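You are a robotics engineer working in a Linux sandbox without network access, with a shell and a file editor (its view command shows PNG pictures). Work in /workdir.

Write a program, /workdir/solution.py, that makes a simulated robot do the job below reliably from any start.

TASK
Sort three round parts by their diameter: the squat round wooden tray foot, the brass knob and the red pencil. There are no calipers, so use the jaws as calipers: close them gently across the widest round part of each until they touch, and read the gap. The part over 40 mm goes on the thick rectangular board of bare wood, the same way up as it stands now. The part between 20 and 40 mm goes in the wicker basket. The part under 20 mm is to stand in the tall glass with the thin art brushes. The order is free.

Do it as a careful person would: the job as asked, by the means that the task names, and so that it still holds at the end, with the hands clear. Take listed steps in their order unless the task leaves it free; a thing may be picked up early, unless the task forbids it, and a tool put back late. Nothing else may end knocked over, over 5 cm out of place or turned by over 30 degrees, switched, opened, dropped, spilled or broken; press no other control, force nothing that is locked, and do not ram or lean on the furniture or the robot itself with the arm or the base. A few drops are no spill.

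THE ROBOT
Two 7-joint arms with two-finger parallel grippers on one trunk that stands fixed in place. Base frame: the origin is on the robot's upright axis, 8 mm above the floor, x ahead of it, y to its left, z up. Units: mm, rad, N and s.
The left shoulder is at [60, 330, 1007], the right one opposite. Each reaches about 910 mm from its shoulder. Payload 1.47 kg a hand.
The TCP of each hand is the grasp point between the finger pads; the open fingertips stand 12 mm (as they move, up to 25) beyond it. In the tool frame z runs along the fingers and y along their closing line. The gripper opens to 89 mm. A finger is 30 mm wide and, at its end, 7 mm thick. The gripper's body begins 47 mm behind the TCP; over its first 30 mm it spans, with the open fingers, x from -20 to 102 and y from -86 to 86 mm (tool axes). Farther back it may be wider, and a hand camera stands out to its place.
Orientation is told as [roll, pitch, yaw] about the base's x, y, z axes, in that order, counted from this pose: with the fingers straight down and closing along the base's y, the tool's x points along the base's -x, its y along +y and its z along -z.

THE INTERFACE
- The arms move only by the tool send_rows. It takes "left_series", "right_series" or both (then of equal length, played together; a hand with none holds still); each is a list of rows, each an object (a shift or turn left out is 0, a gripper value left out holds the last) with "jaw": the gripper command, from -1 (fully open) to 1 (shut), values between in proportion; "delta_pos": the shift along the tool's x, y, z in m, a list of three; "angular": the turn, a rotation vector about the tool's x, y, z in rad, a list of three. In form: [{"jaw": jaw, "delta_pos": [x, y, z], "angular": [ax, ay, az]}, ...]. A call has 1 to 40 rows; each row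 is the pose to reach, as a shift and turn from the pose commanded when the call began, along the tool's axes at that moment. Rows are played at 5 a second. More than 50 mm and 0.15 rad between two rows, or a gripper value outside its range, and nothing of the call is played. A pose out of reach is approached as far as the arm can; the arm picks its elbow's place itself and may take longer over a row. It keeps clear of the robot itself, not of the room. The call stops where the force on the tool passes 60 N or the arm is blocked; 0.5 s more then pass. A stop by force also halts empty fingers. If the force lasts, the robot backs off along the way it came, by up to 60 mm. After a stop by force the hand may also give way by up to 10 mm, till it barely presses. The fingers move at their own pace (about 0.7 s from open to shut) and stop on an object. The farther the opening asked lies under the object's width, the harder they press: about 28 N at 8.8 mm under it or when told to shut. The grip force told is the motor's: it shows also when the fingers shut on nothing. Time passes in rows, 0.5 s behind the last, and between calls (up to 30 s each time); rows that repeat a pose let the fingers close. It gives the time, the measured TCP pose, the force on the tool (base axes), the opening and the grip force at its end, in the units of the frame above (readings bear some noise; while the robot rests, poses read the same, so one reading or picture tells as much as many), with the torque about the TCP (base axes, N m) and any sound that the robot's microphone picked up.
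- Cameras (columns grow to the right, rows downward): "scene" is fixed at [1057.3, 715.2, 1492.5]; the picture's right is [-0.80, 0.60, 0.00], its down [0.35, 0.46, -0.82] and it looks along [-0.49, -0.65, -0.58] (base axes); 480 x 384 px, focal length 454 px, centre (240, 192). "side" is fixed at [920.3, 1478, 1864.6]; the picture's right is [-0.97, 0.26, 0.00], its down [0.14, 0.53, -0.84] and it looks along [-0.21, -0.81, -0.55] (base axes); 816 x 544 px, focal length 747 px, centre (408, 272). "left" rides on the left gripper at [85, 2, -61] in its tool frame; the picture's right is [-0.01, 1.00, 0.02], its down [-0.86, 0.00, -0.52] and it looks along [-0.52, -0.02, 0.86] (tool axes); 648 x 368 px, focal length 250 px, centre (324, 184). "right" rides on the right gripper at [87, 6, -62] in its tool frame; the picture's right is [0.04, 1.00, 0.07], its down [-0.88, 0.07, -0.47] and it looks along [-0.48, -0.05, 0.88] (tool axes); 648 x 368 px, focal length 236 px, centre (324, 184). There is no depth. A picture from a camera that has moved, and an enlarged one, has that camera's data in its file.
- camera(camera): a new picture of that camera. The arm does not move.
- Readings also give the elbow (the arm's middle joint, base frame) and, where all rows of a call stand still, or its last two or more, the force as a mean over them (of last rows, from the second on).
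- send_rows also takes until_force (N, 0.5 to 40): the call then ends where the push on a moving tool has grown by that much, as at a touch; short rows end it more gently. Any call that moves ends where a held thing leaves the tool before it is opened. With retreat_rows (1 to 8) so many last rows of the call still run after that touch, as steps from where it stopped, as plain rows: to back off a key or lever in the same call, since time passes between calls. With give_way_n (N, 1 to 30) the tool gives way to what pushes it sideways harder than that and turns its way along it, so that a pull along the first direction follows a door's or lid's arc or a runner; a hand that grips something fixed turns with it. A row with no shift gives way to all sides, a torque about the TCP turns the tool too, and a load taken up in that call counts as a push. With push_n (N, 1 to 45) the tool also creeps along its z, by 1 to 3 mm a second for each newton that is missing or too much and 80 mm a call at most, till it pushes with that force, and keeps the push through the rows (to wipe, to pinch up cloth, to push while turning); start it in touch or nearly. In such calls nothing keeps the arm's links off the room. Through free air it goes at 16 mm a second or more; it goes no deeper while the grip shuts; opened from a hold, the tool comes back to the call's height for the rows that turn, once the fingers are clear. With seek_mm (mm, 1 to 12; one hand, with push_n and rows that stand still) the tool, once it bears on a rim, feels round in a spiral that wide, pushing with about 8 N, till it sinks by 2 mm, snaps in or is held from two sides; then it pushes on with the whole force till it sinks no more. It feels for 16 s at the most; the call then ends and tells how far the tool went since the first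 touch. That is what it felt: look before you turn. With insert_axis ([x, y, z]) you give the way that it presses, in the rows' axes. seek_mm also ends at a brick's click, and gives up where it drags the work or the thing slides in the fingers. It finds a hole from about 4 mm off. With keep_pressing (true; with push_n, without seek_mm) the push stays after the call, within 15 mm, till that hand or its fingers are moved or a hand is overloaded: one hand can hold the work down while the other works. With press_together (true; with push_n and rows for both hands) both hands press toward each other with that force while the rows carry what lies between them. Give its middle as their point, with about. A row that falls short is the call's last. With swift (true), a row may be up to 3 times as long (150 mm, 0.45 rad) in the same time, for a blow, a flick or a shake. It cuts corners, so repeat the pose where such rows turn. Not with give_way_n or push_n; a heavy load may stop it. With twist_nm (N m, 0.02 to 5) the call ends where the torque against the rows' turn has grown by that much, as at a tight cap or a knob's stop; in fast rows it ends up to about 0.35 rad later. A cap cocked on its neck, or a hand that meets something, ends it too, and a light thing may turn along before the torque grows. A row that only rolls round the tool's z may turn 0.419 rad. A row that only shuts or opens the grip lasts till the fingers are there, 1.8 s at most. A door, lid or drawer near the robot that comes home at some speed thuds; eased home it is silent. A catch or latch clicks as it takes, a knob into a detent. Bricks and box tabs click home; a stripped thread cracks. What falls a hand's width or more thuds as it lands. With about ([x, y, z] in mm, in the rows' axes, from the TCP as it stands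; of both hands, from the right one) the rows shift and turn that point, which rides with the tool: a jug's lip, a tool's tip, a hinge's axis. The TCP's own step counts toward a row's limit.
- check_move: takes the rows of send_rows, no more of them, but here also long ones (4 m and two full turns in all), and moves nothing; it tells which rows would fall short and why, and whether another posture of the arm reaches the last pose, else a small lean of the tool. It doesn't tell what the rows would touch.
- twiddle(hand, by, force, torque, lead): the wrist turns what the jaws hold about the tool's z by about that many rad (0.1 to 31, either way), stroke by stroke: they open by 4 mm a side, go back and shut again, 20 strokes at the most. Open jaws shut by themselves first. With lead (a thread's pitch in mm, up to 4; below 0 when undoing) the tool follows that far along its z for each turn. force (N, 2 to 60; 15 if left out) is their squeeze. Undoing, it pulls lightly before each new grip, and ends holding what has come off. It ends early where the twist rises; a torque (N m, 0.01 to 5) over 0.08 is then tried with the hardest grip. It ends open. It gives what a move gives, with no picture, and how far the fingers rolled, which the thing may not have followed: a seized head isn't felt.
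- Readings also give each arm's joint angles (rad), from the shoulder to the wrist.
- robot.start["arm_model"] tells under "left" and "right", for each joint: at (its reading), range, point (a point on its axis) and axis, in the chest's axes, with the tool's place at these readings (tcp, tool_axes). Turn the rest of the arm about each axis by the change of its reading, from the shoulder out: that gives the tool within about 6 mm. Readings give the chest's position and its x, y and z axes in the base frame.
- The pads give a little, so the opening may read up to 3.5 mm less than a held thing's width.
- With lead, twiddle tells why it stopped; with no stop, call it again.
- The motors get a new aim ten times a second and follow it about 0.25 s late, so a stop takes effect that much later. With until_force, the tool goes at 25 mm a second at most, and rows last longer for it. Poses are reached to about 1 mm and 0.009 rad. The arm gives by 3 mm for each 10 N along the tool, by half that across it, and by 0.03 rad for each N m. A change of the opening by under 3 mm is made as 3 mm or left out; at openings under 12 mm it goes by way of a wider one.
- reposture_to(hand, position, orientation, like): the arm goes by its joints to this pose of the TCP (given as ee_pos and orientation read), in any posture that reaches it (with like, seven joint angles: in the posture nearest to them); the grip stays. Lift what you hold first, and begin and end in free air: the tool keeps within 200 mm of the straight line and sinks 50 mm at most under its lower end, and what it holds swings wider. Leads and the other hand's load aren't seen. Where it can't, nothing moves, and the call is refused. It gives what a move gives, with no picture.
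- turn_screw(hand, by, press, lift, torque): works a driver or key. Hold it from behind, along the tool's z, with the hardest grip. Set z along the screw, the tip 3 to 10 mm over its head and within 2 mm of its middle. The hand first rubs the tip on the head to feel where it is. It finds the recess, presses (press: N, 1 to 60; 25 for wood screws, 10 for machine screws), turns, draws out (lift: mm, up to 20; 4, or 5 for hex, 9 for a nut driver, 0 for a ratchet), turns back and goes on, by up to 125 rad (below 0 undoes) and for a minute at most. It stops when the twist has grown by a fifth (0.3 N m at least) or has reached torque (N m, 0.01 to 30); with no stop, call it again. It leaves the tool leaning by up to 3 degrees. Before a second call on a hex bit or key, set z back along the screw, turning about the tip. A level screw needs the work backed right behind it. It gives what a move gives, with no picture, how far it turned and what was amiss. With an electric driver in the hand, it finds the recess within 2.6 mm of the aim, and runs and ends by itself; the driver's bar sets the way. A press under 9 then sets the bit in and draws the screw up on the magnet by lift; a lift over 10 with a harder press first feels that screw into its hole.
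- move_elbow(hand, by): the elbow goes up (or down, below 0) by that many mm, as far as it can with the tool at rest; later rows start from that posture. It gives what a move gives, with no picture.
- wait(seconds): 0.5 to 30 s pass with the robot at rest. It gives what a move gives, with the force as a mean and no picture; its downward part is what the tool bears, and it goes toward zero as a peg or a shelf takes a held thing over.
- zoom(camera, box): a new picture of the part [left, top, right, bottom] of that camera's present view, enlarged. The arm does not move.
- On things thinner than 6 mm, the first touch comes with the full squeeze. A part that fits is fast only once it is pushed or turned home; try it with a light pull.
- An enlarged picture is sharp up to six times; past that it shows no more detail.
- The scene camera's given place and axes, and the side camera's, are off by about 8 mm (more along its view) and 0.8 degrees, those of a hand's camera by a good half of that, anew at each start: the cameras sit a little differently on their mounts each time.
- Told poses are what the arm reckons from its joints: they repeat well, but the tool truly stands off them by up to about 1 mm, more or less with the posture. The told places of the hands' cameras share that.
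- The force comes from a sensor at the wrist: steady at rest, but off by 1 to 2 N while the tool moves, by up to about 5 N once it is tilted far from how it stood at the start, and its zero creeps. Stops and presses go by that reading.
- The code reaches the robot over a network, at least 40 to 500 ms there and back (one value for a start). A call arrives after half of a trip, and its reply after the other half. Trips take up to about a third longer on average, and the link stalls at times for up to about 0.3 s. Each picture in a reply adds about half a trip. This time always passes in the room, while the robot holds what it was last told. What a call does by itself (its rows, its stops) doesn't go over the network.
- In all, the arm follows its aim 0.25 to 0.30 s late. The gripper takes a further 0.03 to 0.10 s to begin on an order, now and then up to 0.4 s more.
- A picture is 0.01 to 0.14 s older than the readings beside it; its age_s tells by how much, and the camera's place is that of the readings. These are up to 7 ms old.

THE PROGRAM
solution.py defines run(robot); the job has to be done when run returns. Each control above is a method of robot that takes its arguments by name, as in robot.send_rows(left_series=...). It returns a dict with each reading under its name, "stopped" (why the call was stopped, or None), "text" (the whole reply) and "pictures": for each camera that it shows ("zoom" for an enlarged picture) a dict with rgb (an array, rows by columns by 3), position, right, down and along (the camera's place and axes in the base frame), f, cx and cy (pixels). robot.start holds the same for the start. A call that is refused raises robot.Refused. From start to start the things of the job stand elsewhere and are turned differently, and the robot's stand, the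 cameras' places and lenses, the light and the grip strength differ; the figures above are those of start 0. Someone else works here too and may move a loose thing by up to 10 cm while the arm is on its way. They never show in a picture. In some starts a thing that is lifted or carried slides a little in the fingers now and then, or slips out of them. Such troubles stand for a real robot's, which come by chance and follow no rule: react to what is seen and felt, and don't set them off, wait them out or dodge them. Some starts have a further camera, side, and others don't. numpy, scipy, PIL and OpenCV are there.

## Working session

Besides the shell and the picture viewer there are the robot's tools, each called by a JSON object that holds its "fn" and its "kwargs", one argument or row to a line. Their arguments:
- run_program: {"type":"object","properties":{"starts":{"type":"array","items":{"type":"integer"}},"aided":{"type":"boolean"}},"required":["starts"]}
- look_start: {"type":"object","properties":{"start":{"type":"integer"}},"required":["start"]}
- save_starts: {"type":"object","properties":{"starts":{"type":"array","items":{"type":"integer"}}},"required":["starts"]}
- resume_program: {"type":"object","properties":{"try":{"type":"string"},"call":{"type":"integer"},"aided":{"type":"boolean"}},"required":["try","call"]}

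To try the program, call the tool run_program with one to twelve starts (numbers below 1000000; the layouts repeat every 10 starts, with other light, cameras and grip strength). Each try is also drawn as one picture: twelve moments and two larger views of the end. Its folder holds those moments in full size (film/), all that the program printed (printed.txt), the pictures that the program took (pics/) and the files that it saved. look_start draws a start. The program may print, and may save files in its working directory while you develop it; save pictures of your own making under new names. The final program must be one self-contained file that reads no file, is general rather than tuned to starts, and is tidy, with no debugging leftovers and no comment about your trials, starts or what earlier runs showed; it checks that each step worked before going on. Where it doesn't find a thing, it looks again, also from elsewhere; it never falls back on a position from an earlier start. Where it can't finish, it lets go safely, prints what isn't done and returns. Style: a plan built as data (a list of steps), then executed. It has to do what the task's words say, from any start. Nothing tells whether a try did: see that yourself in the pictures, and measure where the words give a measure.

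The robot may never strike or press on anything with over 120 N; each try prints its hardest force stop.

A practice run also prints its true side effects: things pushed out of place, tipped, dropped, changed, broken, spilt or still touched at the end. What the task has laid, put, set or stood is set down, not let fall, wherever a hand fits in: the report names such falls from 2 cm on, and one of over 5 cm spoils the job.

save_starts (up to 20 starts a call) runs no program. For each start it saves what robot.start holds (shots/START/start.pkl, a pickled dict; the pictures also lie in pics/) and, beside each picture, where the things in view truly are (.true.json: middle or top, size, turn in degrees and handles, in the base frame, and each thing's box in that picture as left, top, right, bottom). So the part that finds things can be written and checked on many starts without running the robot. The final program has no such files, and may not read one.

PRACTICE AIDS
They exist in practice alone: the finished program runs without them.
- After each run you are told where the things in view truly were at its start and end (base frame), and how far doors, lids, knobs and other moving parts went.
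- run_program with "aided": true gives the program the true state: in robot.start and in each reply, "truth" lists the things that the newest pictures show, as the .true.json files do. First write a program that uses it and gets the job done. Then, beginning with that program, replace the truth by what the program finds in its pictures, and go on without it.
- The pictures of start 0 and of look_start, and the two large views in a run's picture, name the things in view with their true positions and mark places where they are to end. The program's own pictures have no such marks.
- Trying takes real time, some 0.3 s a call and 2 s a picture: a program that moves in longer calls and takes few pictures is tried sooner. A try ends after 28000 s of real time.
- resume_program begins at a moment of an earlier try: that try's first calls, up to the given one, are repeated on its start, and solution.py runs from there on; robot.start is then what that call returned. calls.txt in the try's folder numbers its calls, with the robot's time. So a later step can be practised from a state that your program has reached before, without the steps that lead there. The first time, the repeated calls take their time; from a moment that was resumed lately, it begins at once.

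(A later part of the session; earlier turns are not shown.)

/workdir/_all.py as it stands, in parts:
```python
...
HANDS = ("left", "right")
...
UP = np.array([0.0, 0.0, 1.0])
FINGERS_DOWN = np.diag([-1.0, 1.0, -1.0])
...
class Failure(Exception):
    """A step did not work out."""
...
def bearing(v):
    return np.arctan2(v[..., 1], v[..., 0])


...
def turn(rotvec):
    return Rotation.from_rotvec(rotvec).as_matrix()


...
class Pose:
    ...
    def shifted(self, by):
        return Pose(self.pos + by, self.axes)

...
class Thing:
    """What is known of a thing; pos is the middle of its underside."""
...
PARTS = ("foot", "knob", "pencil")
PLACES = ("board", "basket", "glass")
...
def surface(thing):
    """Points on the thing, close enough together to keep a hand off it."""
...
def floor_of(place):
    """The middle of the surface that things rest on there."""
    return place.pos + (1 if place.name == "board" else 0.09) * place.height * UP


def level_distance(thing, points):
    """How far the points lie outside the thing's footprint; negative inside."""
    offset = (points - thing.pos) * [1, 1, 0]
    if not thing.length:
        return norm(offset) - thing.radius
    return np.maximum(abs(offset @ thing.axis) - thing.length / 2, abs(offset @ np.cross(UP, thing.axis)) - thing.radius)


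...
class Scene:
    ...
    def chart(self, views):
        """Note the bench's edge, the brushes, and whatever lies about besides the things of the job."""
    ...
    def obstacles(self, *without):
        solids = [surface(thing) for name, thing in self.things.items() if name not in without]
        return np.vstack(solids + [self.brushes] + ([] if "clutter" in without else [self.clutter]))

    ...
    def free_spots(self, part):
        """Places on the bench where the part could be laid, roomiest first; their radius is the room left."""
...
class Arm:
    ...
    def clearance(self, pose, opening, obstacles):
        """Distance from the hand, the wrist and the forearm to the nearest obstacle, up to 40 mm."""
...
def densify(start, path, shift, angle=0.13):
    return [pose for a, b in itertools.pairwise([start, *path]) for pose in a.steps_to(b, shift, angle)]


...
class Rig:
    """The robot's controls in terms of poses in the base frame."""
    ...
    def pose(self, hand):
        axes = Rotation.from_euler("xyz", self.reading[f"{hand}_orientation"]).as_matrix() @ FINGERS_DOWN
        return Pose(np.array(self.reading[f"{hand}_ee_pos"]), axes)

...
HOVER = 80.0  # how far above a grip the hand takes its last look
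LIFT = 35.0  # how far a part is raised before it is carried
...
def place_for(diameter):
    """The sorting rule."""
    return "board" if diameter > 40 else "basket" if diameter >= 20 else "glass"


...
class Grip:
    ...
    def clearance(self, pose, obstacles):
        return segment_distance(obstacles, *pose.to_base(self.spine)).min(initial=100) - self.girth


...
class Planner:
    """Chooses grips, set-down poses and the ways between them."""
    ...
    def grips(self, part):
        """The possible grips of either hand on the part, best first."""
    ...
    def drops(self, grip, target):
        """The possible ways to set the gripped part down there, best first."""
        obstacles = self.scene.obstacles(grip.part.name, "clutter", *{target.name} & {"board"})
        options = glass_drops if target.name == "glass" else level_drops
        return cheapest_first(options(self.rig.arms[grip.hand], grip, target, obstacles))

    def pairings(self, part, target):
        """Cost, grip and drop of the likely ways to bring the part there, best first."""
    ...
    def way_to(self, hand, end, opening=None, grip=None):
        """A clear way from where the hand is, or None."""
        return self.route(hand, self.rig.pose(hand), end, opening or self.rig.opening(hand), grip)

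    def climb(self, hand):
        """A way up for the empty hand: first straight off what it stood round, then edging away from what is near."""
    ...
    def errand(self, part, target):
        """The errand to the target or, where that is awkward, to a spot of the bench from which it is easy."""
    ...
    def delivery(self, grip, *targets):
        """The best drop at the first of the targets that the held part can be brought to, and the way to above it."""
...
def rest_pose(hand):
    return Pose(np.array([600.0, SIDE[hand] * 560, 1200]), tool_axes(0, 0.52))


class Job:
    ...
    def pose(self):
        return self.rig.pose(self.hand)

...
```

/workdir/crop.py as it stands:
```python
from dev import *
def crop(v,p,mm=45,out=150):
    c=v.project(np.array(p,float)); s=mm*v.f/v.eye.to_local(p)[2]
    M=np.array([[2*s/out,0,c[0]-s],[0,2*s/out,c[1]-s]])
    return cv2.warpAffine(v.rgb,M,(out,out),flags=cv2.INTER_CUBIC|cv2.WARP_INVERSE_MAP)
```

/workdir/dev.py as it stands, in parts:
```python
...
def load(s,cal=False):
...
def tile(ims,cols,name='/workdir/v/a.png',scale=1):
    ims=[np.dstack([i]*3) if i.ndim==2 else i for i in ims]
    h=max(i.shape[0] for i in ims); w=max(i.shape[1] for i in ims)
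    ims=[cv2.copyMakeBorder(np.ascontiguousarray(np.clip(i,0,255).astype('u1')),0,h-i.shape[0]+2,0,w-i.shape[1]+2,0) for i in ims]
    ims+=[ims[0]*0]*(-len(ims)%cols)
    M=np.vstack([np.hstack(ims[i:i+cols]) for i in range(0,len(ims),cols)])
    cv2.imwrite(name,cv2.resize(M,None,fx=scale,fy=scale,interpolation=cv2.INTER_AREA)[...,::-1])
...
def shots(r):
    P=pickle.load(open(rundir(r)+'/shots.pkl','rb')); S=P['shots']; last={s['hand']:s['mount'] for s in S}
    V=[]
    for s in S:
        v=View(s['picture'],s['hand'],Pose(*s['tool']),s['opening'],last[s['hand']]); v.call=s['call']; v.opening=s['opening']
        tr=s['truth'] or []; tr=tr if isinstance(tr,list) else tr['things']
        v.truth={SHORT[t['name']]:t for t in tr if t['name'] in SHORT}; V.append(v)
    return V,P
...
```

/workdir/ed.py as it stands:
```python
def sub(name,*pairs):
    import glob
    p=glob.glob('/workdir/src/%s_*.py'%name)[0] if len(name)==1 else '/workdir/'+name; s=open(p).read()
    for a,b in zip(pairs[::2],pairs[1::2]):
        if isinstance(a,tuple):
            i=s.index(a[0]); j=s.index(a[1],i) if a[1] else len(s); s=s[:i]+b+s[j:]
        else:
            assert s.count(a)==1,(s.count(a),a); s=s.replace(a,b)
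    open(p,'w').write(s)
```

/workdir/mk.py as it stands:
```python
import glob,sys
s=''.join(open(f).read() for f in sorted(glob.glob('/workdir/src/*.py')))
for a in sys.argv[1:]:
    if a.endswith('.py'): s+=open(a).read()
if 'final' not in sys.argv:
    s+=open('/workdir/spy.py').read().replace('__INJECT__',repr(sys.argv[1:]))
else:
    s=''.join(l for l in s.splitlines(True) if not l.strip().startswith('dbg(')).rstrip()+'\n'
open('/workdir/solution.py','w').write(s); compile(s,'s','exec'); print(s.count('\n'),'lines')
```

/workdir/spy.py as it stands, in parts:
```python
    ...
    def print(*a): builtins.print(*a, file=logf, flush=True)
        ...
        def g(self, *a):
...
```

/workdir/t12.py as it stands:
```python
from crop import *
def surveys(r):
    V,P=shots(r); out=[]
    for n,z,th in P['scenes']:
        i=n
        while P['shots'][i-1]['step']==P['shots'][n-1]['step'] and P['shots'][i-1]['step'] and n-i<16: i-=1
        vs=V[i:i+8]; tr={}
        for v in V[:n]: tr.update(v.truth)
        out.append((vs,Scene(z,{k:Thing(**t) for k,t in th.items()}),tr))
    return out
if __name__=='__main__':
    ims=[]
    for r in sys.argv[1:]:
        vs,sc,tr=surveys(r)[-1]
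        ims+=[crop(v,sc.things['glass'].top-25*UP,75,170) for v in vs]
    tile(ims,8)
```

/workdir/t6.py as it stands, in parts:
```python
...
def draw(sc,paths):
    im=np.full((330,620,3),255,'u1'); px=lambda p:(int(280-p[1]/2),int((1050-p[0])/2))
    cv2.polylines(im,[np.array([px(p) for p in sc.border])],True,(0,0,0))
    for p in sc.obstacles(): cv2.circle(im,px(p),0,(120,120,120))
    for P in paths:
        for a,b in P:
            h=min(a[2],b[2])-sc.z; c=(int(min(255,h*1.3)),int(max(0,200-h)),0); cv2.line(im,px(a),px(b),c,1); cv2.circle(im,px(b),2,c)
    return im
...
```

{"fn": "run_program", "kwargs": {
  "starts": [50,51,52,53,54,55,56,57,58,59],
  "aided": false
}}

```text
start 50: the program ran to its end; ended at 460 s after 208 calls; force stops 0; side effects: none; picture: runs/013_start50/film.png
truly, at the start (base frame, mm): wooden tray foot middle [629.0, 223.0, 795.0], turned -133.0 degrees; sample board middle [802.0, 234.0, 791.0], turned -86.0 degrees; spare drawer knob middle [560.0, 122.0, 796.0], turned -33.0 degrees; wicker basket middle [708.0, -203.0, 830.0], turned -176.0 degrees; pencil middle [547.0, 388.0, 786.0], turned 94.0 degrees; tall glass middle [669.0, 144.0, 853.0], turned -107.0 degrees; art brush middle [669.0, 124.0, 902.0], turned -89.0 degrees; art brush middle [680.0, 127.0, 902.0], turned -57.0 degrees; art brush middle [686.0, 152.0, 900.0], turned -13.0 degrees; art brush middle [690.0, 140.0, 902.0], turned -10.0 degrees
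truly, at the end (base frame, mm): wooden tray foot middle [798.0, 235.0, 813.0], turned -148.0 degrees; sample board middle [802.0, 234.0, 791.0], turned -86.0 degrees; spare drawer knob middle [707.0, -202.0, 804.0], turned -63.0 degrees; wicker basket middle [708.0, -203.0, 830.0], turned -176.0 degrees; pencil middle [662.0, 131.0, 876.0], turned 88.0 degrees; tall glass middle [669.0, 144.0, 853.0], turned -107.0 degrees
'gauge': the jaws met nothing
All three parts are sorted.

start 51: the program ran to its end; ended at 320 s after 159 calls; force stops 0; side effects: none; picture: runs/013_start51/film.png
truly, at the start (base frame, mm): wooden tray foot middle [552.0, 27.0, 810.0], turned -101.0 degrees; sample board middle [799.0, 21.0, 806.0], turned -96.0 degrees; spare drawer knob middle [577.0, 86.0, 811.0], turned -139.0 degrees; wicker basket middle [611.0, -417.0, 846.0], turned -88.0 degrees; pencil middle [706.0, 141.0, 801.0], turned -85.0 degrees; tall glass middle [602.0, -166.0, 876.0], turned 145.0 degrees; art brush middle [580.0, -171.0, 930.0], turned -165.0 degrees; art brush middle [581.0, -159.0, 930.0], turned 163.0 degrees; art brush middle [591.0, -186.0, 930.0], turned -116.0 degrees; art brush middle [604.0, -186.0, 928.0], turned -121.0 degrees
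truly, at the end (base frame, mm): wooden tray foot middle [814.0, 15.0, 828.0], turned -15.0 degrees; sample board middle [799.0, 21.0, 806.0], turned -96.0 degrees; spare drawer knob middle [613.0, -415.0, 818.0], turned 175.0 degrees; wicker basket middle [611.0, -417.0, 846.0], turned -88.0 degrees; pencil middle [604.0, -173.0, 901.0], turned 61.0 degrees; tall glass middle [602.0, -166.0, 876.0], turned 145.0 degrees
'set_down': stopped in row 6 (left hand): the held thing left the tool
All three parts are sorted.

start 52: the program ran to its end; ended at 357 s after 157 calls; force stops 0; side effects: none; picture: runs/013_start52/film.png
truly, at the start (base frame, mm): wooden tray foot middle [516.0, -83.0, 804.0], turned -105.0 degrees; sample board middle [762.0, 69.0, 800.0], turned -94.0 degrees; spare drawer knob middle [523.0, 74.0, 805.0], turned -40.0 degrees; wicker basket middle [580.0, -378.0, 838.0], turned -82.0 degrees; pencil middle [725.0, 226.0, 795.0], turned -1.0 degrees; tall glass middle [642.0, 107.0, 871.0], turned -68.0 degrees; art brush middle [651.0, 126.0, 924.0], turned 26.0 degrees; art brush middle [656.0, 90.0, 926.0], turned -50.0 degrees; art brush middle [662.0, 119.0, 926.0], turned 30.0 degrees; art brush middle [664.0, 100.0, 926.0], turned -18.0 degrees
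truly, at the end (base frame, mm): wooden tray foot middle [761.0, 70.0, 822.0], turned -63.0 degrees; sample board middle [762.0, 69.0, 800.0], turned -94.0 degrees; spare drawer knob middle [582.0, -381.0, 812.0], turned -55.0 degrees; wicker basket middle [580.0, -378.0, 838.0], turned -82.0 degrees; pencil middle [621.0, 112.0, 898.0], turned -32.0 degrees; tall glass middle [642.0, 107.0, 871.0], turned -68.0 degrees
All three parts are sorted.

start 53: the program ran to its end; ended at 335 s after 157 calls; force stops 0; side effects: none; picture: runs/013_start53/film.png
truly, at the start (base frame, mm): wooden tray foot middle [558.0, 94.0, 797.0], turned 29.0 degrees; sample board middle [780.0, 102.0, 793.0], turned -89.0 degrees; spare drawer knob middle [642.0, 29.0, 798.0], turned -165.0 degrees; wicker basket middle [677.0, -346.0, 827.0], turned 87.0 degrees; pencil middle [539.0, 326.0, 788.0], turned 109.0 degrees; tall glass middle [659.0, 145.0, 860.0], turned -43.0 degrees; art brush middle [659.0, 165.0, 910.0], turned 51.0 degrees; art brush middle [672.0, 163.0, 912.0], turned 55.0 degrees
truly, at the end (base frame, mm): wooden tray foot middle [779.0, 102.0, 815.0], turned 90.0 degrees; sample board middle [780.0, 102.0, 793.0], turned -89.0 degrees; spare drawer knob middle [679.0, -347.0, 805.0], turned 165.0 degrees; wicker basket middle [677.0, -346.0, 827.0], turned 87.0 degrees; pencil middle [642.0, 134.0, 885.0], turned -135.0 degrees; tall glass middle [659.0, 145.0, 860.0], turned -43.0 degrees
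All three parts are sorted.

start 54: the program ran to its end; ended at 506 s after 243 calls; force stops 0; side effects: none; picture: runs/013_start54/film.png
truly, at the start (base frame, mm): wooden tray foot middle [543.0, 33.0, 809.0], turned 151.0 degrees; sample board middle [768.0, 221.0, 805.0], turned -84.0 degrees; spare drawer knob middle [570.0, 199.0, 809.0], turned 160.0 degrees; wicker basket middle [695.0, -365.0, 842.0], turned -48.0 degrees; pencil middle [566.0, 325.0, 800.0], turned -14.0 degrees; tall glass middle [652.0, -47.0, 871.0], turned -180.0 degrees; art brush middle [632.0, -54.0, 923.0], turned -161.0 degrees; art brush middle [638.0, -64.0, 923.0], turned -130.0 degrees; art brush middle [655.0, -69.0, 923.0], turned -83.0 degrees; art brush middle [666.0, -62.0, 921.0], turned -86.0 degrees
truly, at the end (base frame, mm): wooden tray foot middle [769.0, 219.0, 827.0], turned -161.0 degrees; sample board middle [768.0, 221.0, 805.0], turned -84.0 degrees; spare drawer knob middle [694.0, -367.0, 816.0], turned 116.0 degrees; wicker basket middle [695.0, -365.0, 842.0], turned -48.0 degrees; pencil middle [650.0, -31.0, 895.0], turned -72.0 degrees; tall glass middle [652.0, -47.0, 871.0], turned -180.0 degrees; ink pad middle [796.0, 454.0, 804.0], turned -126.0 degrees
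'gauge': the jaws met nothing
'carry': stopped in row 18 (left hand): the held thing left the tool
All three parts are sorted.

start 55: the program ran to its end; ended at 344 s after 160 calls; force stops 0; side effects: none; picture: runs/013_start55/film.png
truly, at the start (base frame, mm): wooden tray foot middle [526.0, 41.0, 802.0], turned 6.0 degrees; sample board middle [774.0, 79.0, 798.0], turned -91.0 degrees; spare drawer knob middle [531.0, 141.0, 802.0], turned -166.0 degrees; wicker basket middle [660.0, -320.0, 833.0], turned -91.0 degrees; pencil middle [606.0, 303.0, 793.0], turned 26.0 degrees; tall glass middle [555.0, -105.0, 864.0], turned 174.0 degrees; art brush middle [534.0, -109.0, 915.0], turned -168.0 degrees; art brush middle [539.0, -120.0, 915.0], turned -136.0 degrees; art brush middle [556.0, -127.0, 915.0], turned -88.0 degrees; art brush middle [567.0, -121.0, 913.0], turned -91.0 degrees
truly, at the end (base frame, mm): wooden tray foot middle [774.0, 79.0, 821.0], turned 21.0 degrees; sample board middle [774.0, 79.0, 798.0], turned -91.0 degrees; spare drawer knob middle [660.0, -320.0, 809.0], turned 149.0 degrees; wicker basket middle [660.0, -320.0, 833.0], turned -91.0 degrees; pencil middle [540.0, -101.0, 888.0], turned 10.0 degrees; tall glass middle [555.0, -105.0, 864.0], turned 174.0 degrees
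All three parts are sorted.

start 56: the program ran to its end; ended at 466 s after 223 calls; force stops 0; side effects: none; picture: runs/013_start56/film.png
truly, at the start (base frame, mm): wooden tray foot middle [595.0, 184.0, 800.0], turned 168.0 degrees; sample board middle [828.0, 89.0, 796.0], turned -96.0 degrees; spare drawer knob middle [676.0, 88.0, 800.0], turned 67.0 degrees; wicker basket middle [642.0, -465.0, 836.0], turned 2.0 degrees; pencil middle [758.0, 355.0, 791.0], turned -168.0 degrees; tall glass middle [577.0, 56.0, 865.0], turned -96.0 degrees; art brush middle [581.0, 34.0, 918.0], turned -78.0 degrees; art brush middle [592.0, 39.0, 918.0], turned -46.0 degrees; art brush middle [600.0, 56.0, 918.0], turned 2.0 degrees; art brush middle [593.0, 68.0, 916.0], turned -2.0 degrees
truly, at the end (base frame, mm): wooden tray foot middle [829.0, 90.0, 818.0], turned 162.0 degrees; sample board middle [828.0, 89.0, 796.0], turned -96.0 degrees; spare drawer knob middle [643.0, -466.0, 808.0], turned 97.0 degrees; wicker basket middle [642.0, -465.0, 836.0], turned 2.0 degrees; pencil middle [578.0, 49.0, 890.0], turned -38.0 degrees; tall glass middle [577.0, 56.0, 865.0], turned -96.0 degrees
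'gauge': the jaws met nothing
All three parts are sorted.

start 57: the program ran to its end; ended at 461 s after 186 calls; force stops 0; side effects: none; picture: runs/013_start57/film.png
truly, at the start (base frame, mm): wooden tray foot middle [615.0, 125.0, 793.0], turned -170.0 degrees; sample board middle [761.0, 177.0, 789.0], turned -89.0 degrees; spare drawer knob middle [524.0, 196.0, 795.0], turned -98.0 degrees; wicker basket middle [672.0, -302.0, 823.0], turned -174.0 degrees; pencil middle [659.0, 300.0, 784.0], turned 82.0 degrees; tall glass middle [651.0, -8.0, 857.0], turned 74.0 degrees; art brush middle [633.0, -17.0, 907.0], turned 168.0 degrees; art brush middle [629.0, -4.0, 909.0], turned 171.0 degrees; art brush middle [639.0, 11.0, 909.0], turned 124.0 degrees; art brush middle [651.0, 14.0, 909.0], turned 93.0 degrees
truly, at the end (base frame, mm): wooden tray foot middle [760.0, 178.0, 811.0], turned -169.0 degrees; sample board middle [761.0, 177.0, 789.0], turned -89.0 degrees; spare drawer knob middle [670.0, -298.0, 801.0], turned -144.0 degrees; wicker basket middle [672.0, -302.0, 823.0], turned -174.0 degrees; pencil middle [656.0, -21.0, 880.0], turned 80.0 degrees; tall glass middle [651.0, -8.0, 857.0], turned 74.0 degrees
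All three parts are sorted.

start 58: the program ran to its end; ended at 423 s after 201 calls; force stops 0; side effects: none; picture: runs/013_start58/film.png
truly, at the start (base frame, mm): wooden tray foot middle [656.0, 49.0, 796.0], turned 103.0 degrees; sample board middle [795.0, 235.0, 792.0], turned 83.0 degrees; spare drawer knob middle [569.0, 182.0, 796.0], turned -57.0 degrees; wicker basket middle [727.0, -367.0, 827.0], turned 91.0 degrees; pencil middle [615.0, 253.0, 787.0], turned -11.0 degrees; tall glass middle [579.0, -40.0, 863.0], turned 70.0 degrees; art brush middle [567.0, -20.0, 918.0], turned 121.0 degrees; art brush middle [580.0, -17.0, 919.0], turned 89.0 degrees; art brush middle [556.0, -35.0, 918.0], turned 168.0 degrees; art brush middle [560.0, -48.0, 917.0], turned 164.0 degrees
truly, at the end (base frame, mm): wooden tray foot middle [796.0, 233.0, 814.0], turned 111.0 degrees; sample board middle [795.0, 235.0, 792.0], turned 83.0 degrees; spare drawer knob middle [728.0, -365.0, 803.0], turned -101.0 degrees; wicker basket middle [727.0, -367.0, 827.0], turned 91.0 degrees; pencil middle [590.0, -56.0, 890.0], turned 117.0 degrees; tall glass middle [579.0, -40.0, 863.0], turned 70.0 degrees
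'gauge': the jaws met nothing
All three parts are sorted.

start 59: the program ran to its end; ended at 411 s after 204 calls; force stops 0; side effects: none; picture: runs/013_start59/film.png
truly, at the start (base frame, mm): wooden tray foot middle [736.0, 50.0, 798.0], turned -84.0 degrees; sample board middle [838.0, 36.0, 794.0], turned -97.0 degrees; spare drawer knob middle [669.0, 143.0, 799.0], turned -151.0 degrees; wicker basket middle [634.0, -461.0, 830.0], turned -21.0 degrees; pencil middle [688.0, 265.0, 789.0], turned 0.0 degrees; tall glass middle [692.0, -97.0, 865.0], turned -161.0 degrees; art brush middle [674.0, -110.0, 920.0], turned -143.0 degrees
truly, at the end (base frame, mm): wooden tray foot middle [818.0, 44.0, 816.0], turned -90.0 degrees; sample board middle [838.0, 36.0, 794.0], turned -97.0 degrees; spare drawer knob middle [634.0, -458.0, 806.0], turned 179.0 degrees; wicker basket middle [634.0, -461.0, 830.0], turned -21.0 degrees; pencil middle [677.0, -97.0, 890.0], turned 42.0 degrees; tall glass middle [692.0, -97.0, 865.0], turned -161.0 degrees
'gauge': the jaws met nothing
All three parts are sorted.
```

```bash
cd /workdir && grep -n -B8 -A6 "left the tool" runs/013_start51/log.txt | cut -c1-220 | head -40; grep -h gauges runs/013_*/log.txt | awk '{printf "%s %s; ", $2,$4}'; ls runs/013_start51 runs/013_start51/film; cat runs/013_start51/printed.txt
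```

```text
50-STEP lift foot
51-    33 send l 3 t69 [552.6  28.8 827.4] F [-1.1  0.6 -0.4] w 45.2 g 27.3 q [-0.3  0.7  0.8  1.9  0.1  0.7 -1.6] 
52-    34 send l 5 t71 [552.   29.  862.4] F [-1.1  0.7 -0.3] w 45.2 g 27.3 q [-0.4  0.6  0.9  1.9  0.1  0.8 -1.6] 
53-STEP carry foot
54-    38 send l 14 t75 [793.6  22.2 879.8] F [-0.4  0.1  0.2] w 45.2 g 27.6 q [ 0.4  0.9  0.   1.2 -0.1  0.5  0.1] 
55-    view 11 left
56-again board score 0.71 [-0.4  0.1  0. ] r 60.0 61.0 L 199 198
57-STEP set_down foot
58:    40 send l 6 t78 [794.5  23.2 865.6] F [-0.5  0.1  0.5] w 0.0 g 16.0 q [ 0.4  0.9  0.   1.2 -0.1  0.5  0.1] stopped in row 6 (left hand): the held thing left the tool; the commanded pose is now the measured one
59:Trouble at step 'set_down': stopped in row 6 (left hand): the held thing left the tool; the commanded pose is now the measured one
60-STEP put_aside foot
61-STEP withdraw foot
62-    41 send l 21 t83 [ 763.    35.9 1124.9] F [-0.2  0.3  0.2] w 0.0 g 15.8 q [ 0.4  0.7  0.   0.8 -0.   1.1  0.1] 
63-    42 send l 18 t87 [ 599.9  561.3 1199.6] F [ 0.  -0.5  0.2] w 0.0 g 16.5 q [-0.2  0.1 -0.3  1.5  0.3  1.1 -0.6] 
64-    43 send l 2 t89 [ 599.7  560.5 1199.5] F [ 0.1 -0.4  0.2] w 88.8 g 0.0 q [-0.2  0.1 -0.3  1.5  0.3  1.1 -0.6] 
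65-STEP survey foot
knob 28.8; pencil 7.2; foot 45.1; foot 45.6; knob 32.4; pencil 8.0; foot 45.5; knob 29.7; pencil 8.0; foot 45.5; knob 30.4; pencil 7.6; knob 31.2; pencil 7.6; foot 45.6; foot 45.5; knob 29.3; pencil 7.5; foot 45.5; knob 30.0; pencil 7.6; foot 45.4; knob 31.7; pencil 7.7; knob 29.6; pencil 8.5; foot 45.1; knob 29.2; pencil 8.1; foot 45.6; runs/013_start51:
calls.txt
film
film.png
log.txt
pics
printed.txt
shots.pkl
solution.py

runs/013_start51/film:
00_0s.png
01_37s.png
02_57s.png
03_68s.png
04_89s.png
05_119s.png
06_143s.png
07_170s.png
08_205s.png
09_236s.png
10_279s.png
11_320s.png
'set_down': stopped in row 6 (left hand): the held thing left the tool
All three parts are sorted.
```

View /workdir/runs/013_start51/film.png

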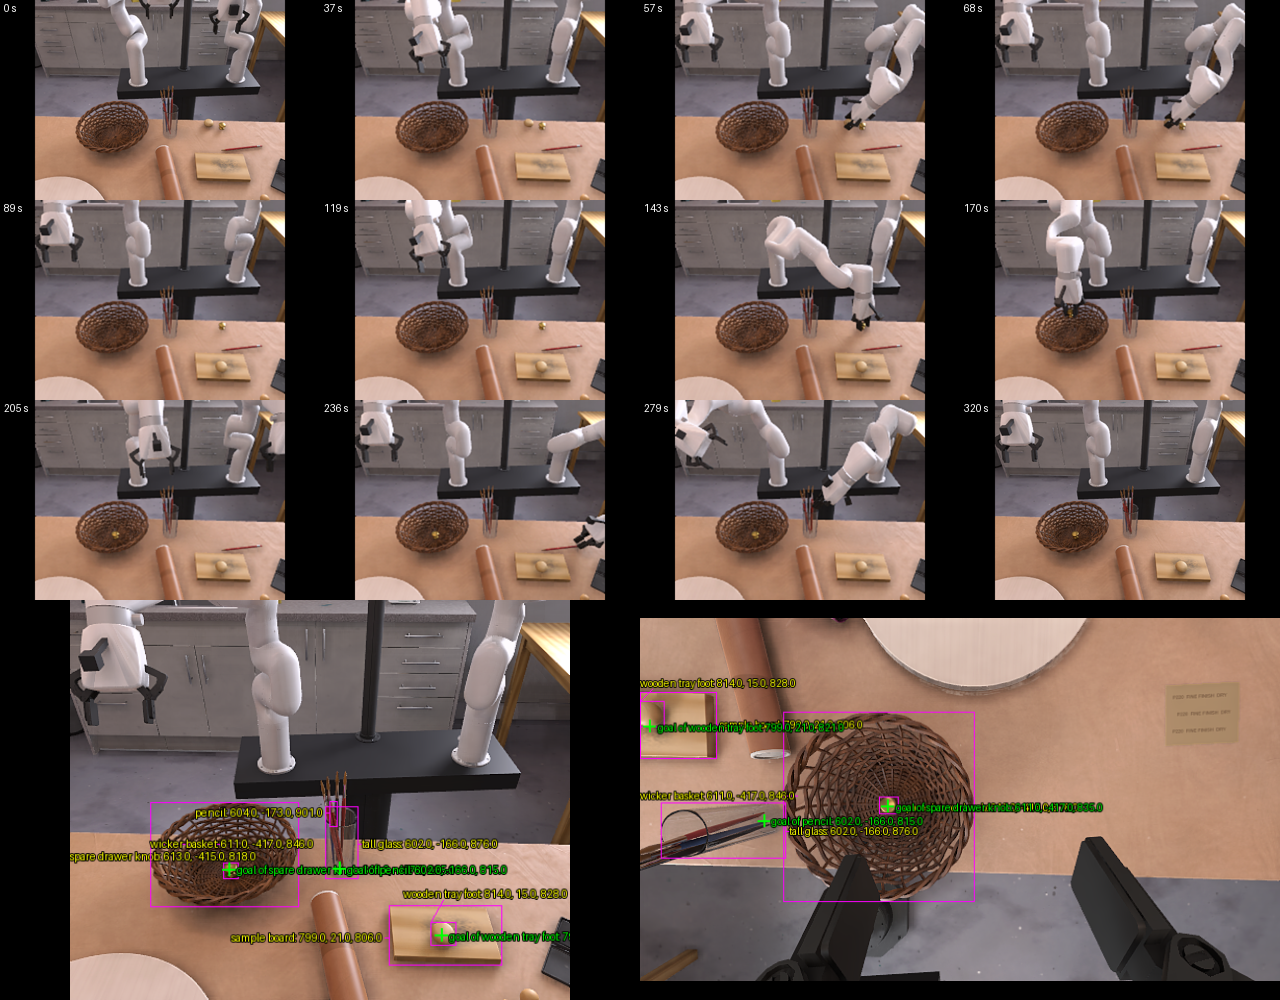

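```bash
cd /workdir && cat > solution.py <<'EOF'
def run(robot):
    r = robot.camera(camera="scene")
    t = r["truth"]; t = t if isinstance(t, list) else t["things"]
    print([x for x in t if "foot" in x["name"]])
EOF
sed -n 36,46p runs/013_start51/calls.txt | cut -c1-150
```

```text
36 71.2 s check_move
37 71.5 s check_move
38 74.9 s send_rows
39 75.0 s camera
40 77.9 s send_rows
41 82.8 s send_rows
42 87.0 s send_rows
43 88.9 s send_rows
44 91.4 s reposture_to
45 93.9 s reposture_to
46 96.5 s send_rows
```

{"fn": "resume_program", "kwargs": {
  "try": "013_start51",
  "call": 43,
  "aided": true
}}

```text
start 51: the program ran to its end; ended at 89 s after 1 calls; force stops 0; side effects: none; picture: runs/014_start51/film.png
truly, at the start (base frame, mm): wooden tray foot middle [552.0, 27.0, 810.0], turned -101.0 degrees; sample board middle [799.0, 21.0, 806.0], turned -96.0 degrees; spare drawer knob middle [577.0, 86.0, 811.0], turned -139.0 degrees; wicker basket middle [611.0, -417.0, 846.0], turned -88.0 degrees; pencil middle [706.0, 141.0, 801.0], turned -85.0 degrees; tall glass middle [602.0, -166.0, 876.0], turned 145.0 degrees; art brush middle [580.0, -171.0, 930.0], turned -165.0 degrees; art brush middle [581.0, -159.0, 930.0], turned 163.0 degrees; art brush middle [591.0, -186.0, 930.0], turned -116.0 degrees; art brush middle [604.0, -186.0, 928.0], turned -121.0 degrees
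truly, at the end (base frame, mm): wooden tray foot middle [814.0, 15.0, 828.0], turned -15.0 degrees; sample board middle [799.0, 21.0, 806.0], turned -96.0 degrees; spare drawer knob middle [577.0, 86.0, 811.0], turned -139.0 degrees; wicker basket middle [611.0, -417.0, 846.0], turned -88.0 degrees; pencil middle [706.0, 141.0, 801.0], turned -85.0 degrees; tall glass middle [602.0, -166.0, 876.0], turned 145.0 degrees
[{'name': 'wooden tray foot', 'centre': [814.0, 15.0, 828.0], 'size': [46.0, 46.0, 26.0], 'yaw': -15.0, 'tilt': 0, 'foot_top_z': [815.0, 841.0]}]
```

```bash
cd /workdir && python mk.py final && cat t6.py && cat > /tmp/lay.py <<'EOF'
import sys; sys.path.insert(0,'/workdir')
from t12 import *
for s in range(50,60):
    vs,sc,_=surveys('013_start%d'%s)[0]; T=sc.things
    pts={n:surface(t) for n,t in T.items()}
    print(s,' '.join('%s-%s %.0f'%(a[:2],b[:2],level_distance(T[b],pts[a]).min()) for a,b in itertools.combinations(PARTS+PLACES,2) if level_distance(T[b],pts[a]).min()<70), 'glass r%.0f h%.0f basket r%.0f h%.0f pencil L%.0f'%(T['glass'].radius,T['glass'].height,T['basket'].radius,T['basket'].height,T['pencil'].length))
EOF
python /tmp/lay.py
```

```text
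1453 lines
from dev import *
class Fake:
    def __init__(s,st): s.start=st
    def check_move(s,**k): return {'text':'every row is in reach'}
def mk(s):
    V,T=load(s,1); V=V[2:]
    rig=Rig(Fake(T['start'])); rd=dict(T['start'])
    for h in HANDS:
        P=Pose(np.array([440,SIDE[h]*520,1200.]),tool_axes(0,.52)); q=np.array([0.426, -0.688, -0.194, 2.143, -0.26, 1.173, 0.281])
        rd[h+'_ee_pos']=P.pos; rd[h+'_orientation']=Rotation.from_matrix(P.axes@FINGERS_DOWN).as_euler('xyz'); rd[h+'_joint angles']=q
    rig.reading=rd
    sc=Scene(T['z'])
    for n in FINDERS:
        t=T[n]; sc.things[n]=Thing(n,np.r_[t['centre'][:2],T['z']],t['size'][1]/2,t['size'][2],t['size'][0] if n in('pencil','board') else 0,np.radians(t['yaw']))
    sc.chart(V)
    return rig,sc,Planner(rig,sc)
def draw(sc,paths):
    im=np.full((330,620,3),255,'u1'); px=lambda p:(int(280-p[1]/2),int((1050-p[0])/2))
    cv2.polylines(im,[np.array([px(p) for p in sc.border])],True,(0,0,0))
    for p in sc.obstacles(): cv2.circle(im,px(p),0,(120,120,120))
    for P in paths:
        for a,b in P:
            h=min(a[2],b[2])-sc.z; c=(int(min(255,h*1.3)),int(max(0,200-h)),0); cv2.line(im,px(a),px(b),c,1); cv2.circle(im,px(b),2,c)
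    return im
if __name__=='__main__':
  ims=[]
  for s in range(10):
    rig,sc,pl=mk(s); PP=[]
    for n in sys.argv[1].split(','):
        t0=time.time(); p=sc.things[n]; tg=sc.things[place_for(2*p.radius)]
        try: e=pl.errand(p,tg)
        except Failure as x: print(s,n,x); continue
        g=e.grip; a=rig.arms[g.hand]; t1=time.time()-t0
        for d in pl.drops(g,e.target):
            c=pl.route(g.hand,g.pose.shifted(LIFT*UP),d.above,2*p.radius,g)
            if c: break
        PP.append([q.to_base(g.spine) for q in c])
        print(s,n,g.hand,e.target.name,'az %.0f tilt %.0f cost %.2f tw %.1f'%(np.degrees(bearing(g.pose.axes[:,0])),np.degrees(g.tilt),g.cost,a.twist(g.pose)),'| drop %.2f short %d tw %.1f'%(d.cost,d.short,a.twist(d.pose)),'hmax %.0f'%max(q.pos[2]-sc.z for q in c),'total %.2f risk %.2f'%(e.cost,pl.risk(c,g)),'%.1fs'%t1)
        if e.target.name!='bench': sc.things[n]=replace(p,pos=floor_of(tg))
    ims.append(draw(sc,PP))
  tile(ims,3,scale=.85)
50 fo-pe 66 fo-gl 38 kn-gl 69 bo-gl 49 glass r30 h141 basket r137 h91 pencil L165
51 fo-kn 24 pe-bo 27 ba-gl 63 glass r32 h155 basket r156 h88 pencil L179
52 pe-bo 52 bo-gl 28 glass r33 h159 basket r142 h83 pencil L186
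53 fo-gl 62 kn-bo 60 kn-gl 69 bo-gl 27 glass r31 h150 basket r142 h80 pencil L171
54 pe-bo 47 glass r31 h151 basket r136 h87 pencil L177
55 fo-kn 60 glass r31 h148 basket r137 h81 pencil L173
56 kn-gl 58 glass r32 h155 basket r160 h88 pencil L181
57 fo-bo 64 pe-bo 37 bo-gl 67 glass r32 h150 basket r155 h76 pencil L176
58 fo-gl 62 kn-pe 58 pe-bo 26 glass r33 h158 basket r152 h78 pencil L186
59 fo-bo 20 bo-gl 51 glass r33 h158 basket r142 h86 pencil L183
```

```bash
cd /workdir && cat > t20.py <<'EOF'
from t12 import *
import os,copy
class Fake:
    def __init__(s,st): s.start=st
    def check_move(s,**k): return {'text':'every row is in reach'}
def base(s):
    f='/tmp/base%d.pkl'%s
    if not os.path.exists(f):
        vs,sc,_=surveys('013_start%d'%s)[0]; sc.chart(vs); st=shots('013_start%d'%s)[1]['start']
        pickle.dump((sc.z,{k:vars(t) for k,t in sc.things.items()},sc.border,sc.clutter,sc.brushes,st),open(f+str(os.getpid()),'wb')); os.rename(f+str(os.getpid()),f)
    z,th,b,c,br,st=pickle.load(open(f,'rb'))
    return Scene(z,{k:Thing(**t) for k,t in th.items()},b,c,br),st
def setpose(rig,h,P,w=88.7):
    rig.reading=dict(rig.reading); rig.reading[h+'_ee_pos']=P.pos; rig.reading[h+'_orientation']=Rotation.from_matrix(P.axes@FINGERS_DOWN).as_euler('xyz'); rig.reading[h+'_width']=w
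def layout(seed):
    rng=np.random.default_rng(seed); sc,st=base(50+seed%10); T=sc.things
    parts={n:T.pop(n) for n in ('glass',)+PARTS}; g0=parts['glass']
    R={'glass':((555,-170),(700,150)),'foot':((515,-90),(740,230)),'knob':((520,20),(690,210)),'pencil':((535,140),(760,390))}
    for n,t in parts.items():
        while True:
            c=replace(t,pos=np.r_[rng.uniform(*R[n]),sc.z],yaw=rng.uniform(-np.pi,np.pi) if n=='pencil' else 0); p=surface(c)
            if all(level_distance(o,p).min()>(28 if 'glass' in (n,k) else 18) for k,o in T.items()) and min(map(sc.inset,p))>5 and level_distance(c,sc.clutter).min()>10: break
        T[n]=c
    sc.brushes=(sc.brushes-g0.pos)@turn(rng.uniform(-3.14,3.14)*UP).T+T['glass'].pos
    rig=Rig(Fake(st))
    for h in HANDS: setpose(rig,h,rest_pose(h))
    return rig,sc,Planner(rig,sc)
def sim(seed):
    rig,sc,pl=layout(seed); out=[]; todo=list(PARTS); bad=False
    for rnd in range(3):
      for n in list(todo):
        p=sc.things[n]; tg=sc.things[place_for(2*p.radius)]
        try:
            e=pl.errand(p,tg); g=e.grip; h=g.hand
            setpose(rig,h,g.pose.shifted(LIFT*UP),2*p.radius)
            d,way=pl.delivery(g,e.target)
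            setpose(rig,h,d.pose.shifted(d.short*UP),2*p.radius+10)
            c=pl.climb(h); room=min(rig.arms[h].clearance(q,2*p.radius+10,sc.obstacles(*PARTS,'clutter','board')) for q in densify(rig.pose(h),c,5))
            setpose(rig,h,c[-1],2*p.radius+10)
            if not pl.way_to(h,rest_pose(h)): raise Failure('NO WAY BACK')
            out.append('%s>%s %s c%.1f t%.0f%s%s'%(n[:2],e.target.name[:3],h[0],e.cost,np.degrees(g.tilt),' short%d'%d.short if d.short else '',' room%.0f'%room if room<2 else ''))
            if e.target.name=='bench': sc.things[n]=replace(p,pos=e.target.pos,yaw=e.target.yaw)
            else: sc.things[n]=replace(p,pos=floor_of(tg)) if n!='pencil' else Thing('pencil',tg.top,tg.radius+5,50); todo.remove(n)
        except Failure as x: out.append('%s FAIL %s'%(n,str(x)[:22]))
        for h in HANDS: setpose(rig,h,rest_pose(h))
    return ('UNDONE ' if todo else '')+' | '.join(out)
if __name__=='__main__':
    for seed in range(int(sys.argv[1]),int(sys.argv[2])): print(seed,sim(seed),flush=True)
EOF
export OMP_NUM_THREADS=1 OPENBLAS_NUM_THREADS=1; (timeout 550 python t20.py 0 100 > /tmp/a.txt 2>&1 & timeout 550 python t20.py 100 200 > /tmp/b.txt 2>&1; wait); cat /tmp/a.txt /tmp/b.txt | wc -l; grep -hE "FAIL|UNDONE|Error|room|ben" /tmp/a.txt /tmp/b.txt | cut -c1-200
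```

```text
117
1 fo>boa r c0.8 t32 | kn>bas r c0.4 t22 | pe>ben l c0.4 t40 | pe>gla l c1.1 t50 short11
7 fo>boa l c0.4 t12 | kn>ben l c0.5 t-12 | pe>gla r c1.3 t43 short11 | kn>bas r c0.2 t12
10 fo>boa l c0.6 t32 | kn>ben l c1.9 t-24 | pe>gla l c2.5 t25 short16 | kn>bas r c0.6 t22
16 fo>boa l c0.5 t32 | kn>ben r c1.5 t-24 | pe>gla l c1.7 t43 short16 | kn>bas r c0.4 t12
18 fo>boa l c0.5 t22 | kn>ben l c1.9 t22 | pe>gla l c1.9 t50 short11 | kn>bas r c0.2 t12
30 fo>boa l c0.2 t22 | kn>ben l c0.7 t-24 | pe>gla l c1.5 t50 short11 | kn>bas r c0.5 t22
39 fo>boa l c0.9 t42 | kn>ben l c1.3 t-24 | pe>ben l c0.1 t40 | kn>bas r c0.3 t12 | pe>gla r c1.0 t50 short11
49 fo>boa l c1.3 t55 | kn>bas r c1.1 t32 | pe>ben l c0.2 t40 | pe>gla r c1.0 t50 short11
51 fo>boa l c1.3 t22 | kn>bas r c0.8 t22 | pe>ben l c0.9 t15 | pe>gla l c1.2 t35 short16
53 fo>boa l c0.3 t22 | kn>ben l c0.9 t-24 | pe>ben l c0.9 t40 | kn>bas r c0.2 t12 | pe>gla r c1.4 t50 short16
59 fo>boa r c1.1 t42 | kn>ben l c1.9 t-24 | pe>gla l c1.8 t43 short16 | kn>bas r c0.3 t12
60 fo>boa l c0.3 t22 | kn>bas r c1.1 t22 | pe>ben l c0.4 t43 | pe>gla r c1.2 t50 short11
105 fo>boa l c0.7 t32 | kn>ben l c0.6 t-24 | pe>ben l c0.4 t40 | kn>bas r c0.2 t12 | pe>gla r c1.5 t25 short16
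109 fo>boa r c1.1 t42 | kn>bas r c2.0 t32 | pe>ben l c0.9 t15 | pe>gla r c1.7 t25 short16
112 UNDONE fo>boa l c1.3 t-24 | kn>bas r c2.3 t22 | pencil FAIL no hand has a clear wa | pencil FAIL no hand has a clear wa | pencil FAIL no hand has a clear wa
115 fo>boa l c1.2 t-24 | kn>ben l c0.9 t22 | pe>ben l c0.8 t15 | kn>bas r c0.2 t12 | pe>gla l c0.9 t50 short11
116 fo>boa l c1.6 t42 | kn>bas r c0.4 t12 | pe>ben l c0.6 t15 | pe>gla l c0.9 t50 short11
119 fo>boa r c1.5 t42 | kn>ben r c0.7 t-24 | pe>gla r c2.5 t25 short16 | kn>bas r c0.3 t12
120 fo>boa l c2.9 t55 | kn>ben l c0.2 t-12 | pe>gla l c2.0 t50 short16 | kn>bas r c0.8 t22
122 fo>boa l c1.1 t32 | kn>ben l c0.1 t0 | pe>gla l c1.3 t43 short16 | kn>bas r c0.5 t12
124 fo>boa l c0.8 t22 | kn>ben l c1.3 t-24 | pe>gla l c1.2 t25 short16 | kn>bas r c0.3 t12
130 fo>boa l c3.0 t55 | kn>ben l c0.1 t12 | pe>gla l c1.1 t50 short11 | kn>bas r c1.0 t32
138 fo>boa l c0.2 t22 | kn>bas r c2.5 t32 | pe>ben l c1.4 t40 | pe>gla r c1.2 t43 short11
139 fo>boa l c0.9 t42 | kn>bas r c2.1 t32 | pe>ben l c0.6 t15 | pe>gla l c1.1 t50 short11
150 fo>boa l c1.0 t-24 | kn>ben l c0.6 t-24 | pe>gla l c1.5 t50 short11 | kn>bas r c1.1 t22
```

```bash
cd /workdir && cat > t21.py <<'EOF'
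from t20 import *
from t6 import draw
rig,sc,pl=layout(int(sys.argv[1]))
for n in ('foot','knob'): sc.things[n]=replace(sc.things[n],pos=floor_of(sc.things[place_for(2*sc.things[n].radius)]))
p=sc.things['pencil']; print(p,sc.things['glass'])
G=pl.grips(p); print(len(G))
for g in G:
    D=pl.drops(g,sc.things['glass'])
    print(g.hand,'az %.0f tilt %.0f c %.1f'%(np.degrees(bearing(g.pose.axes[:,0])),np.degrees(g.tilt),g.cost),len(D),bool(pl.way_to(g.hand,g.pose.shifted(HOVER*UP),g.opening)))
S=sc.free_spots(p); print([(len(pl.pairings(replace(p,pos=s.pos,yaw=s.yaw),sc.things['glass'])),len(pl.pairings(p,s))) for s in S])
tile([draw(sc,[])],1,scale=1.5)
EOF
python t21.py 112
```

```text
Thing(name='pencil', pos=array([696.9, 204.7, 792. ]), radius=4, height=8, length=np.float64(185.89743589743588), yaw=-2.5782385090509923, score=np.float32(0.47329134)) Thing(name='glass', pos=array([571.89, 100.13, 792.  ]), radius=np.float64(33.11313379210846), height=np.float64(158.55339176460728), length=0.0, yaw=0, score=np.float64(0.5636607474707322))
1
left az -148 tilt 15 c 2.7 0 False
[(0, 1), (11, 1), (12, 1), (0, 1), (24, 1), (15, 1), (23, 1), (24, 1), (12, 0), (12, 1), (0, 1), (24, 1), (33, 1), (24, 0), (24, 0), (12, 1)]
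```

View /workdir/v/a.png

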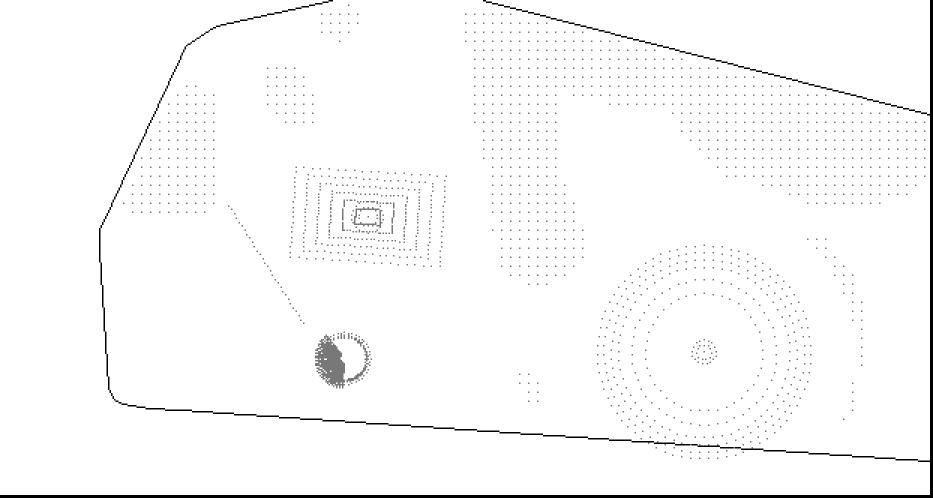

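```bash
cd /workdir && python - <<'EOF'
from ed import sub
sub('g','''        for spot, degrees in ((end, 25), (end, 35), (end, 43), (end, 50), (centre, 15), (centre, 40)):
''','''        for spot, degrees in [(end, d) for d in (25, 35, 43, 50)] + [(centre, d) for d in (-15, 0, 15, 40)]:
''')
EOF
python t21.py 112 | tail -8; python t20.py 112 113
export OMP_NUM_THREADS=1 OPENBLAS_NUM_THREADS=1; (timeout 500 python t20.py 200 300 > /tmp/a.txt 2>&1 & timeout 500 python t20.py 300 400 > /tmp/b.txt 2>&1; wait); cat /tmp/a.txt /tmp/b.txt | wc -l; grep -hE "FAIL|UNDONE|Error|room" /tmp/a.txt /tmp/b.txt | cut -c1-200
```

```text
Thing(name='pencil', pos=array([696.9, 204.7, 792. ]), radius=4, height=8, length=np.float64(185.89743589743588), yaw=-2.5782385090509923, score=np.float32(0.47329134)) Thing(name='glass', pos=array([571.89, 100.13, 792.  ]), radius=np.float64(33.11313379210846), height=np.float64(158.55339176460728), length=0.0, yaw=0, score=np.float64(0.5636607474707322))
4
left az -148 tilt 15 c 2.7 0 False
left az -148 tilt 0 c 2.8 0 False
left az 32 tilt 0 c 4.3 0 True
left az 32 tilt -15 c 6.2 0 True
[(0, 4), (11, 4), (12, 4), (0, 4), (24, 4), (15, 4), (23, 2), (24, 4), (12, 0), (12, 4), (0, 2), (24, 4), (33, 4), (24, 0), (24, 0), (12, 4)]
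112 fo>boa l c1.3 t-24 | kn>bas r c2.3 t22 | pe>ben l c4.4 t0 | pe>gla l c0.9 t43 short11
106
```

```bash
cd /workdir && python mk.py final && awk 'length>120{print FILENAME": "FNR": "length": "$0}' src/*.py | cut -c5-175; python - <<'EOF'
import ast,re,collections
s=open('/workdir/solution.py').read(); t=ast.parse(s)
names=[n.name for n in ast.walk(t) if isinstance(n,(ast.FunctionDef,ast.ClassDef))]+[x.id for n in t.body if isinstance(n,ast.Assign) for x in ast.walk(n.targets[0]) if isinstance(x,ast.Name)]
print('unused',[n for n in set(names) if len(re.findall(r'\b%s\b'%n,s))<2])
print(re.findall(r'dbg|truth|open\(|pickle|sleep|\bwait\(',s))
EOF
grep -n "#" solution.py | cut -c1-150
```

```text
1453 lines
c_cal.py: 57: 122:         index = np.array([(best.queryIdx, best.trainIdx) for best, second in cv2.BFMatcher().knnMatch(codes_a, codes_b, 2)
d_find.py: 200: 123:     found = (refine(t, views, radius=2, length=4, yaw=0.02, height=2) for t in best_matches(grid, options, 3) if wooden(t))
d_find.py: 275: 122:         return Thing("pencil", z * UP, 4, 8, yaw=yaw), cv2.filter2D(ridges, -1, core / core.sum() - flanks / flanks.sum())
d_find.py: 344: 135:         fresh = max((refine(replace(thing, pos=thing.pos + off), [view], radius=1) for off in 3 * AROUND[::16]), key=lambda t: t.score)
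d_find.py: 347: 171:     dbg("again", thing.name, "score %.2f" % fresh.score, fresh.pos - thing.pos, "r %.1f %.1f" % (thing.radius, fresh.radius), "L %.0f %.0f" % (thing.l
e_scene.py: 36: 121:     return np.maximum(abs(offset @ thing.axis) - thing.length / 2, abs(offset @ np.cross(UP, thing.axis)) - thing.radius)
e_scene.py: 107: 133:             rooms = np.minimum(nearest.query(lines[..., :2])[0].min(1), [min(map(self.inset, line)) for line in lines]) - part.radius
f_robot.py: 81: 125:     lengths = np.cumsum([max(norm(b.pos - a.pos) / shift, norm(a.turn_to(b)) / angle) for a, b in itertools.pairwise(poses)])
g_plan.py: 38: 130:         return self.hand == other.hand and norm(self.pose.pos - other.pose.pos) < 30 and norm(self.pose.turn_to(other.pose)) < 0.6
g_plan.py: 88: 125:     for tilt, azimuth in itertools.product(np.radians([-24, -12, 0, 12, 22, 32, 42, 55]), np.radians(np.arange(0, 360, 15))):
g_plan.py: 141: 126:                 yield replace(drop, short=short, cost=3 * shortfall(room, 10) + 0.5 * (short / 15) ** 2 + shortfall(reach, 50)
g_plan.py: 203: 126:             near = [min(arm.clearance(pose, opening, group), grip.clearance(pose, group) if grip else 40) for group in groups]
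h_job.py: 161: 123:             self.expect(sight_again(target, self.rig.look(self.hand)), f"the {target.name} is not to be seen where it was")
h_job.py: 201: 121:             drop, way = self.planner.delivery(self.grip, *sorted(spots, key=lambda spot: norm(spot.pos - self.pose.pos)))
unused []
[]
28:# ---------------------------------------------------------------- geometry
108:# ---------------------------------------------------------------- pictures
164:# ---------------------------------------------------------------- camera mounts and bench height
254:# ---------------------------------------------------------------- finding the things
276:FERRULE_SHARE, POINT_SHARE = 0.142, 0.078  # of a pencil's length, at either end of its red shaft
607:# ---------------------------------------------------------------- the bench and what is on it
722:# ---------------------------------------------------------------- the robot
724:HAND_BOXES = [((-25, 31), (-51, 51), (-85, -47)), ((-38, 38), (-51, 51), (-185, -85)),  # body
725:              ((-57, -30), (-17, 17), (-121, -80)),  # box on its back
726:              ((30, 115), (-25, 25), (-130, -47))]  # camera and bracket
895:# ---------------------------------------------------------------- planning grips and ways
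897:HOVER = 80.0  # how far above a grip the hand takes its last look
898:LIFT = 35.0  # how far a part is raised before it is carried
899:ALOFT = 310.0  # how high above the bench an empty hand travels
900:MARGIN = 18.0  # room kept round the hand and its load on the way
915:    opening: float  # of the jaws as they come down
916:    gap: float  # between the fingertips and what the part rests on
917:    spine: np.ndarray  # in the tool frame: the far and the near end of a level line through the part
944:    short: float = 0.0  # by how much the hand has to stop above that pose
1183:# ---------------------------------------------------------------- the steps of the job
1185:# Viewpoints: for each hand the camera's place, the spot on the bench that it looks at, and its azimuth.
1200:# Elbow up and wrist in the middle of its range, with the upper arm leaning back or forward.
1310:            leeway += 6  # this end of the part stands out over the bench's edge
1409:# ---------------------------------------------------------------- the plan
```

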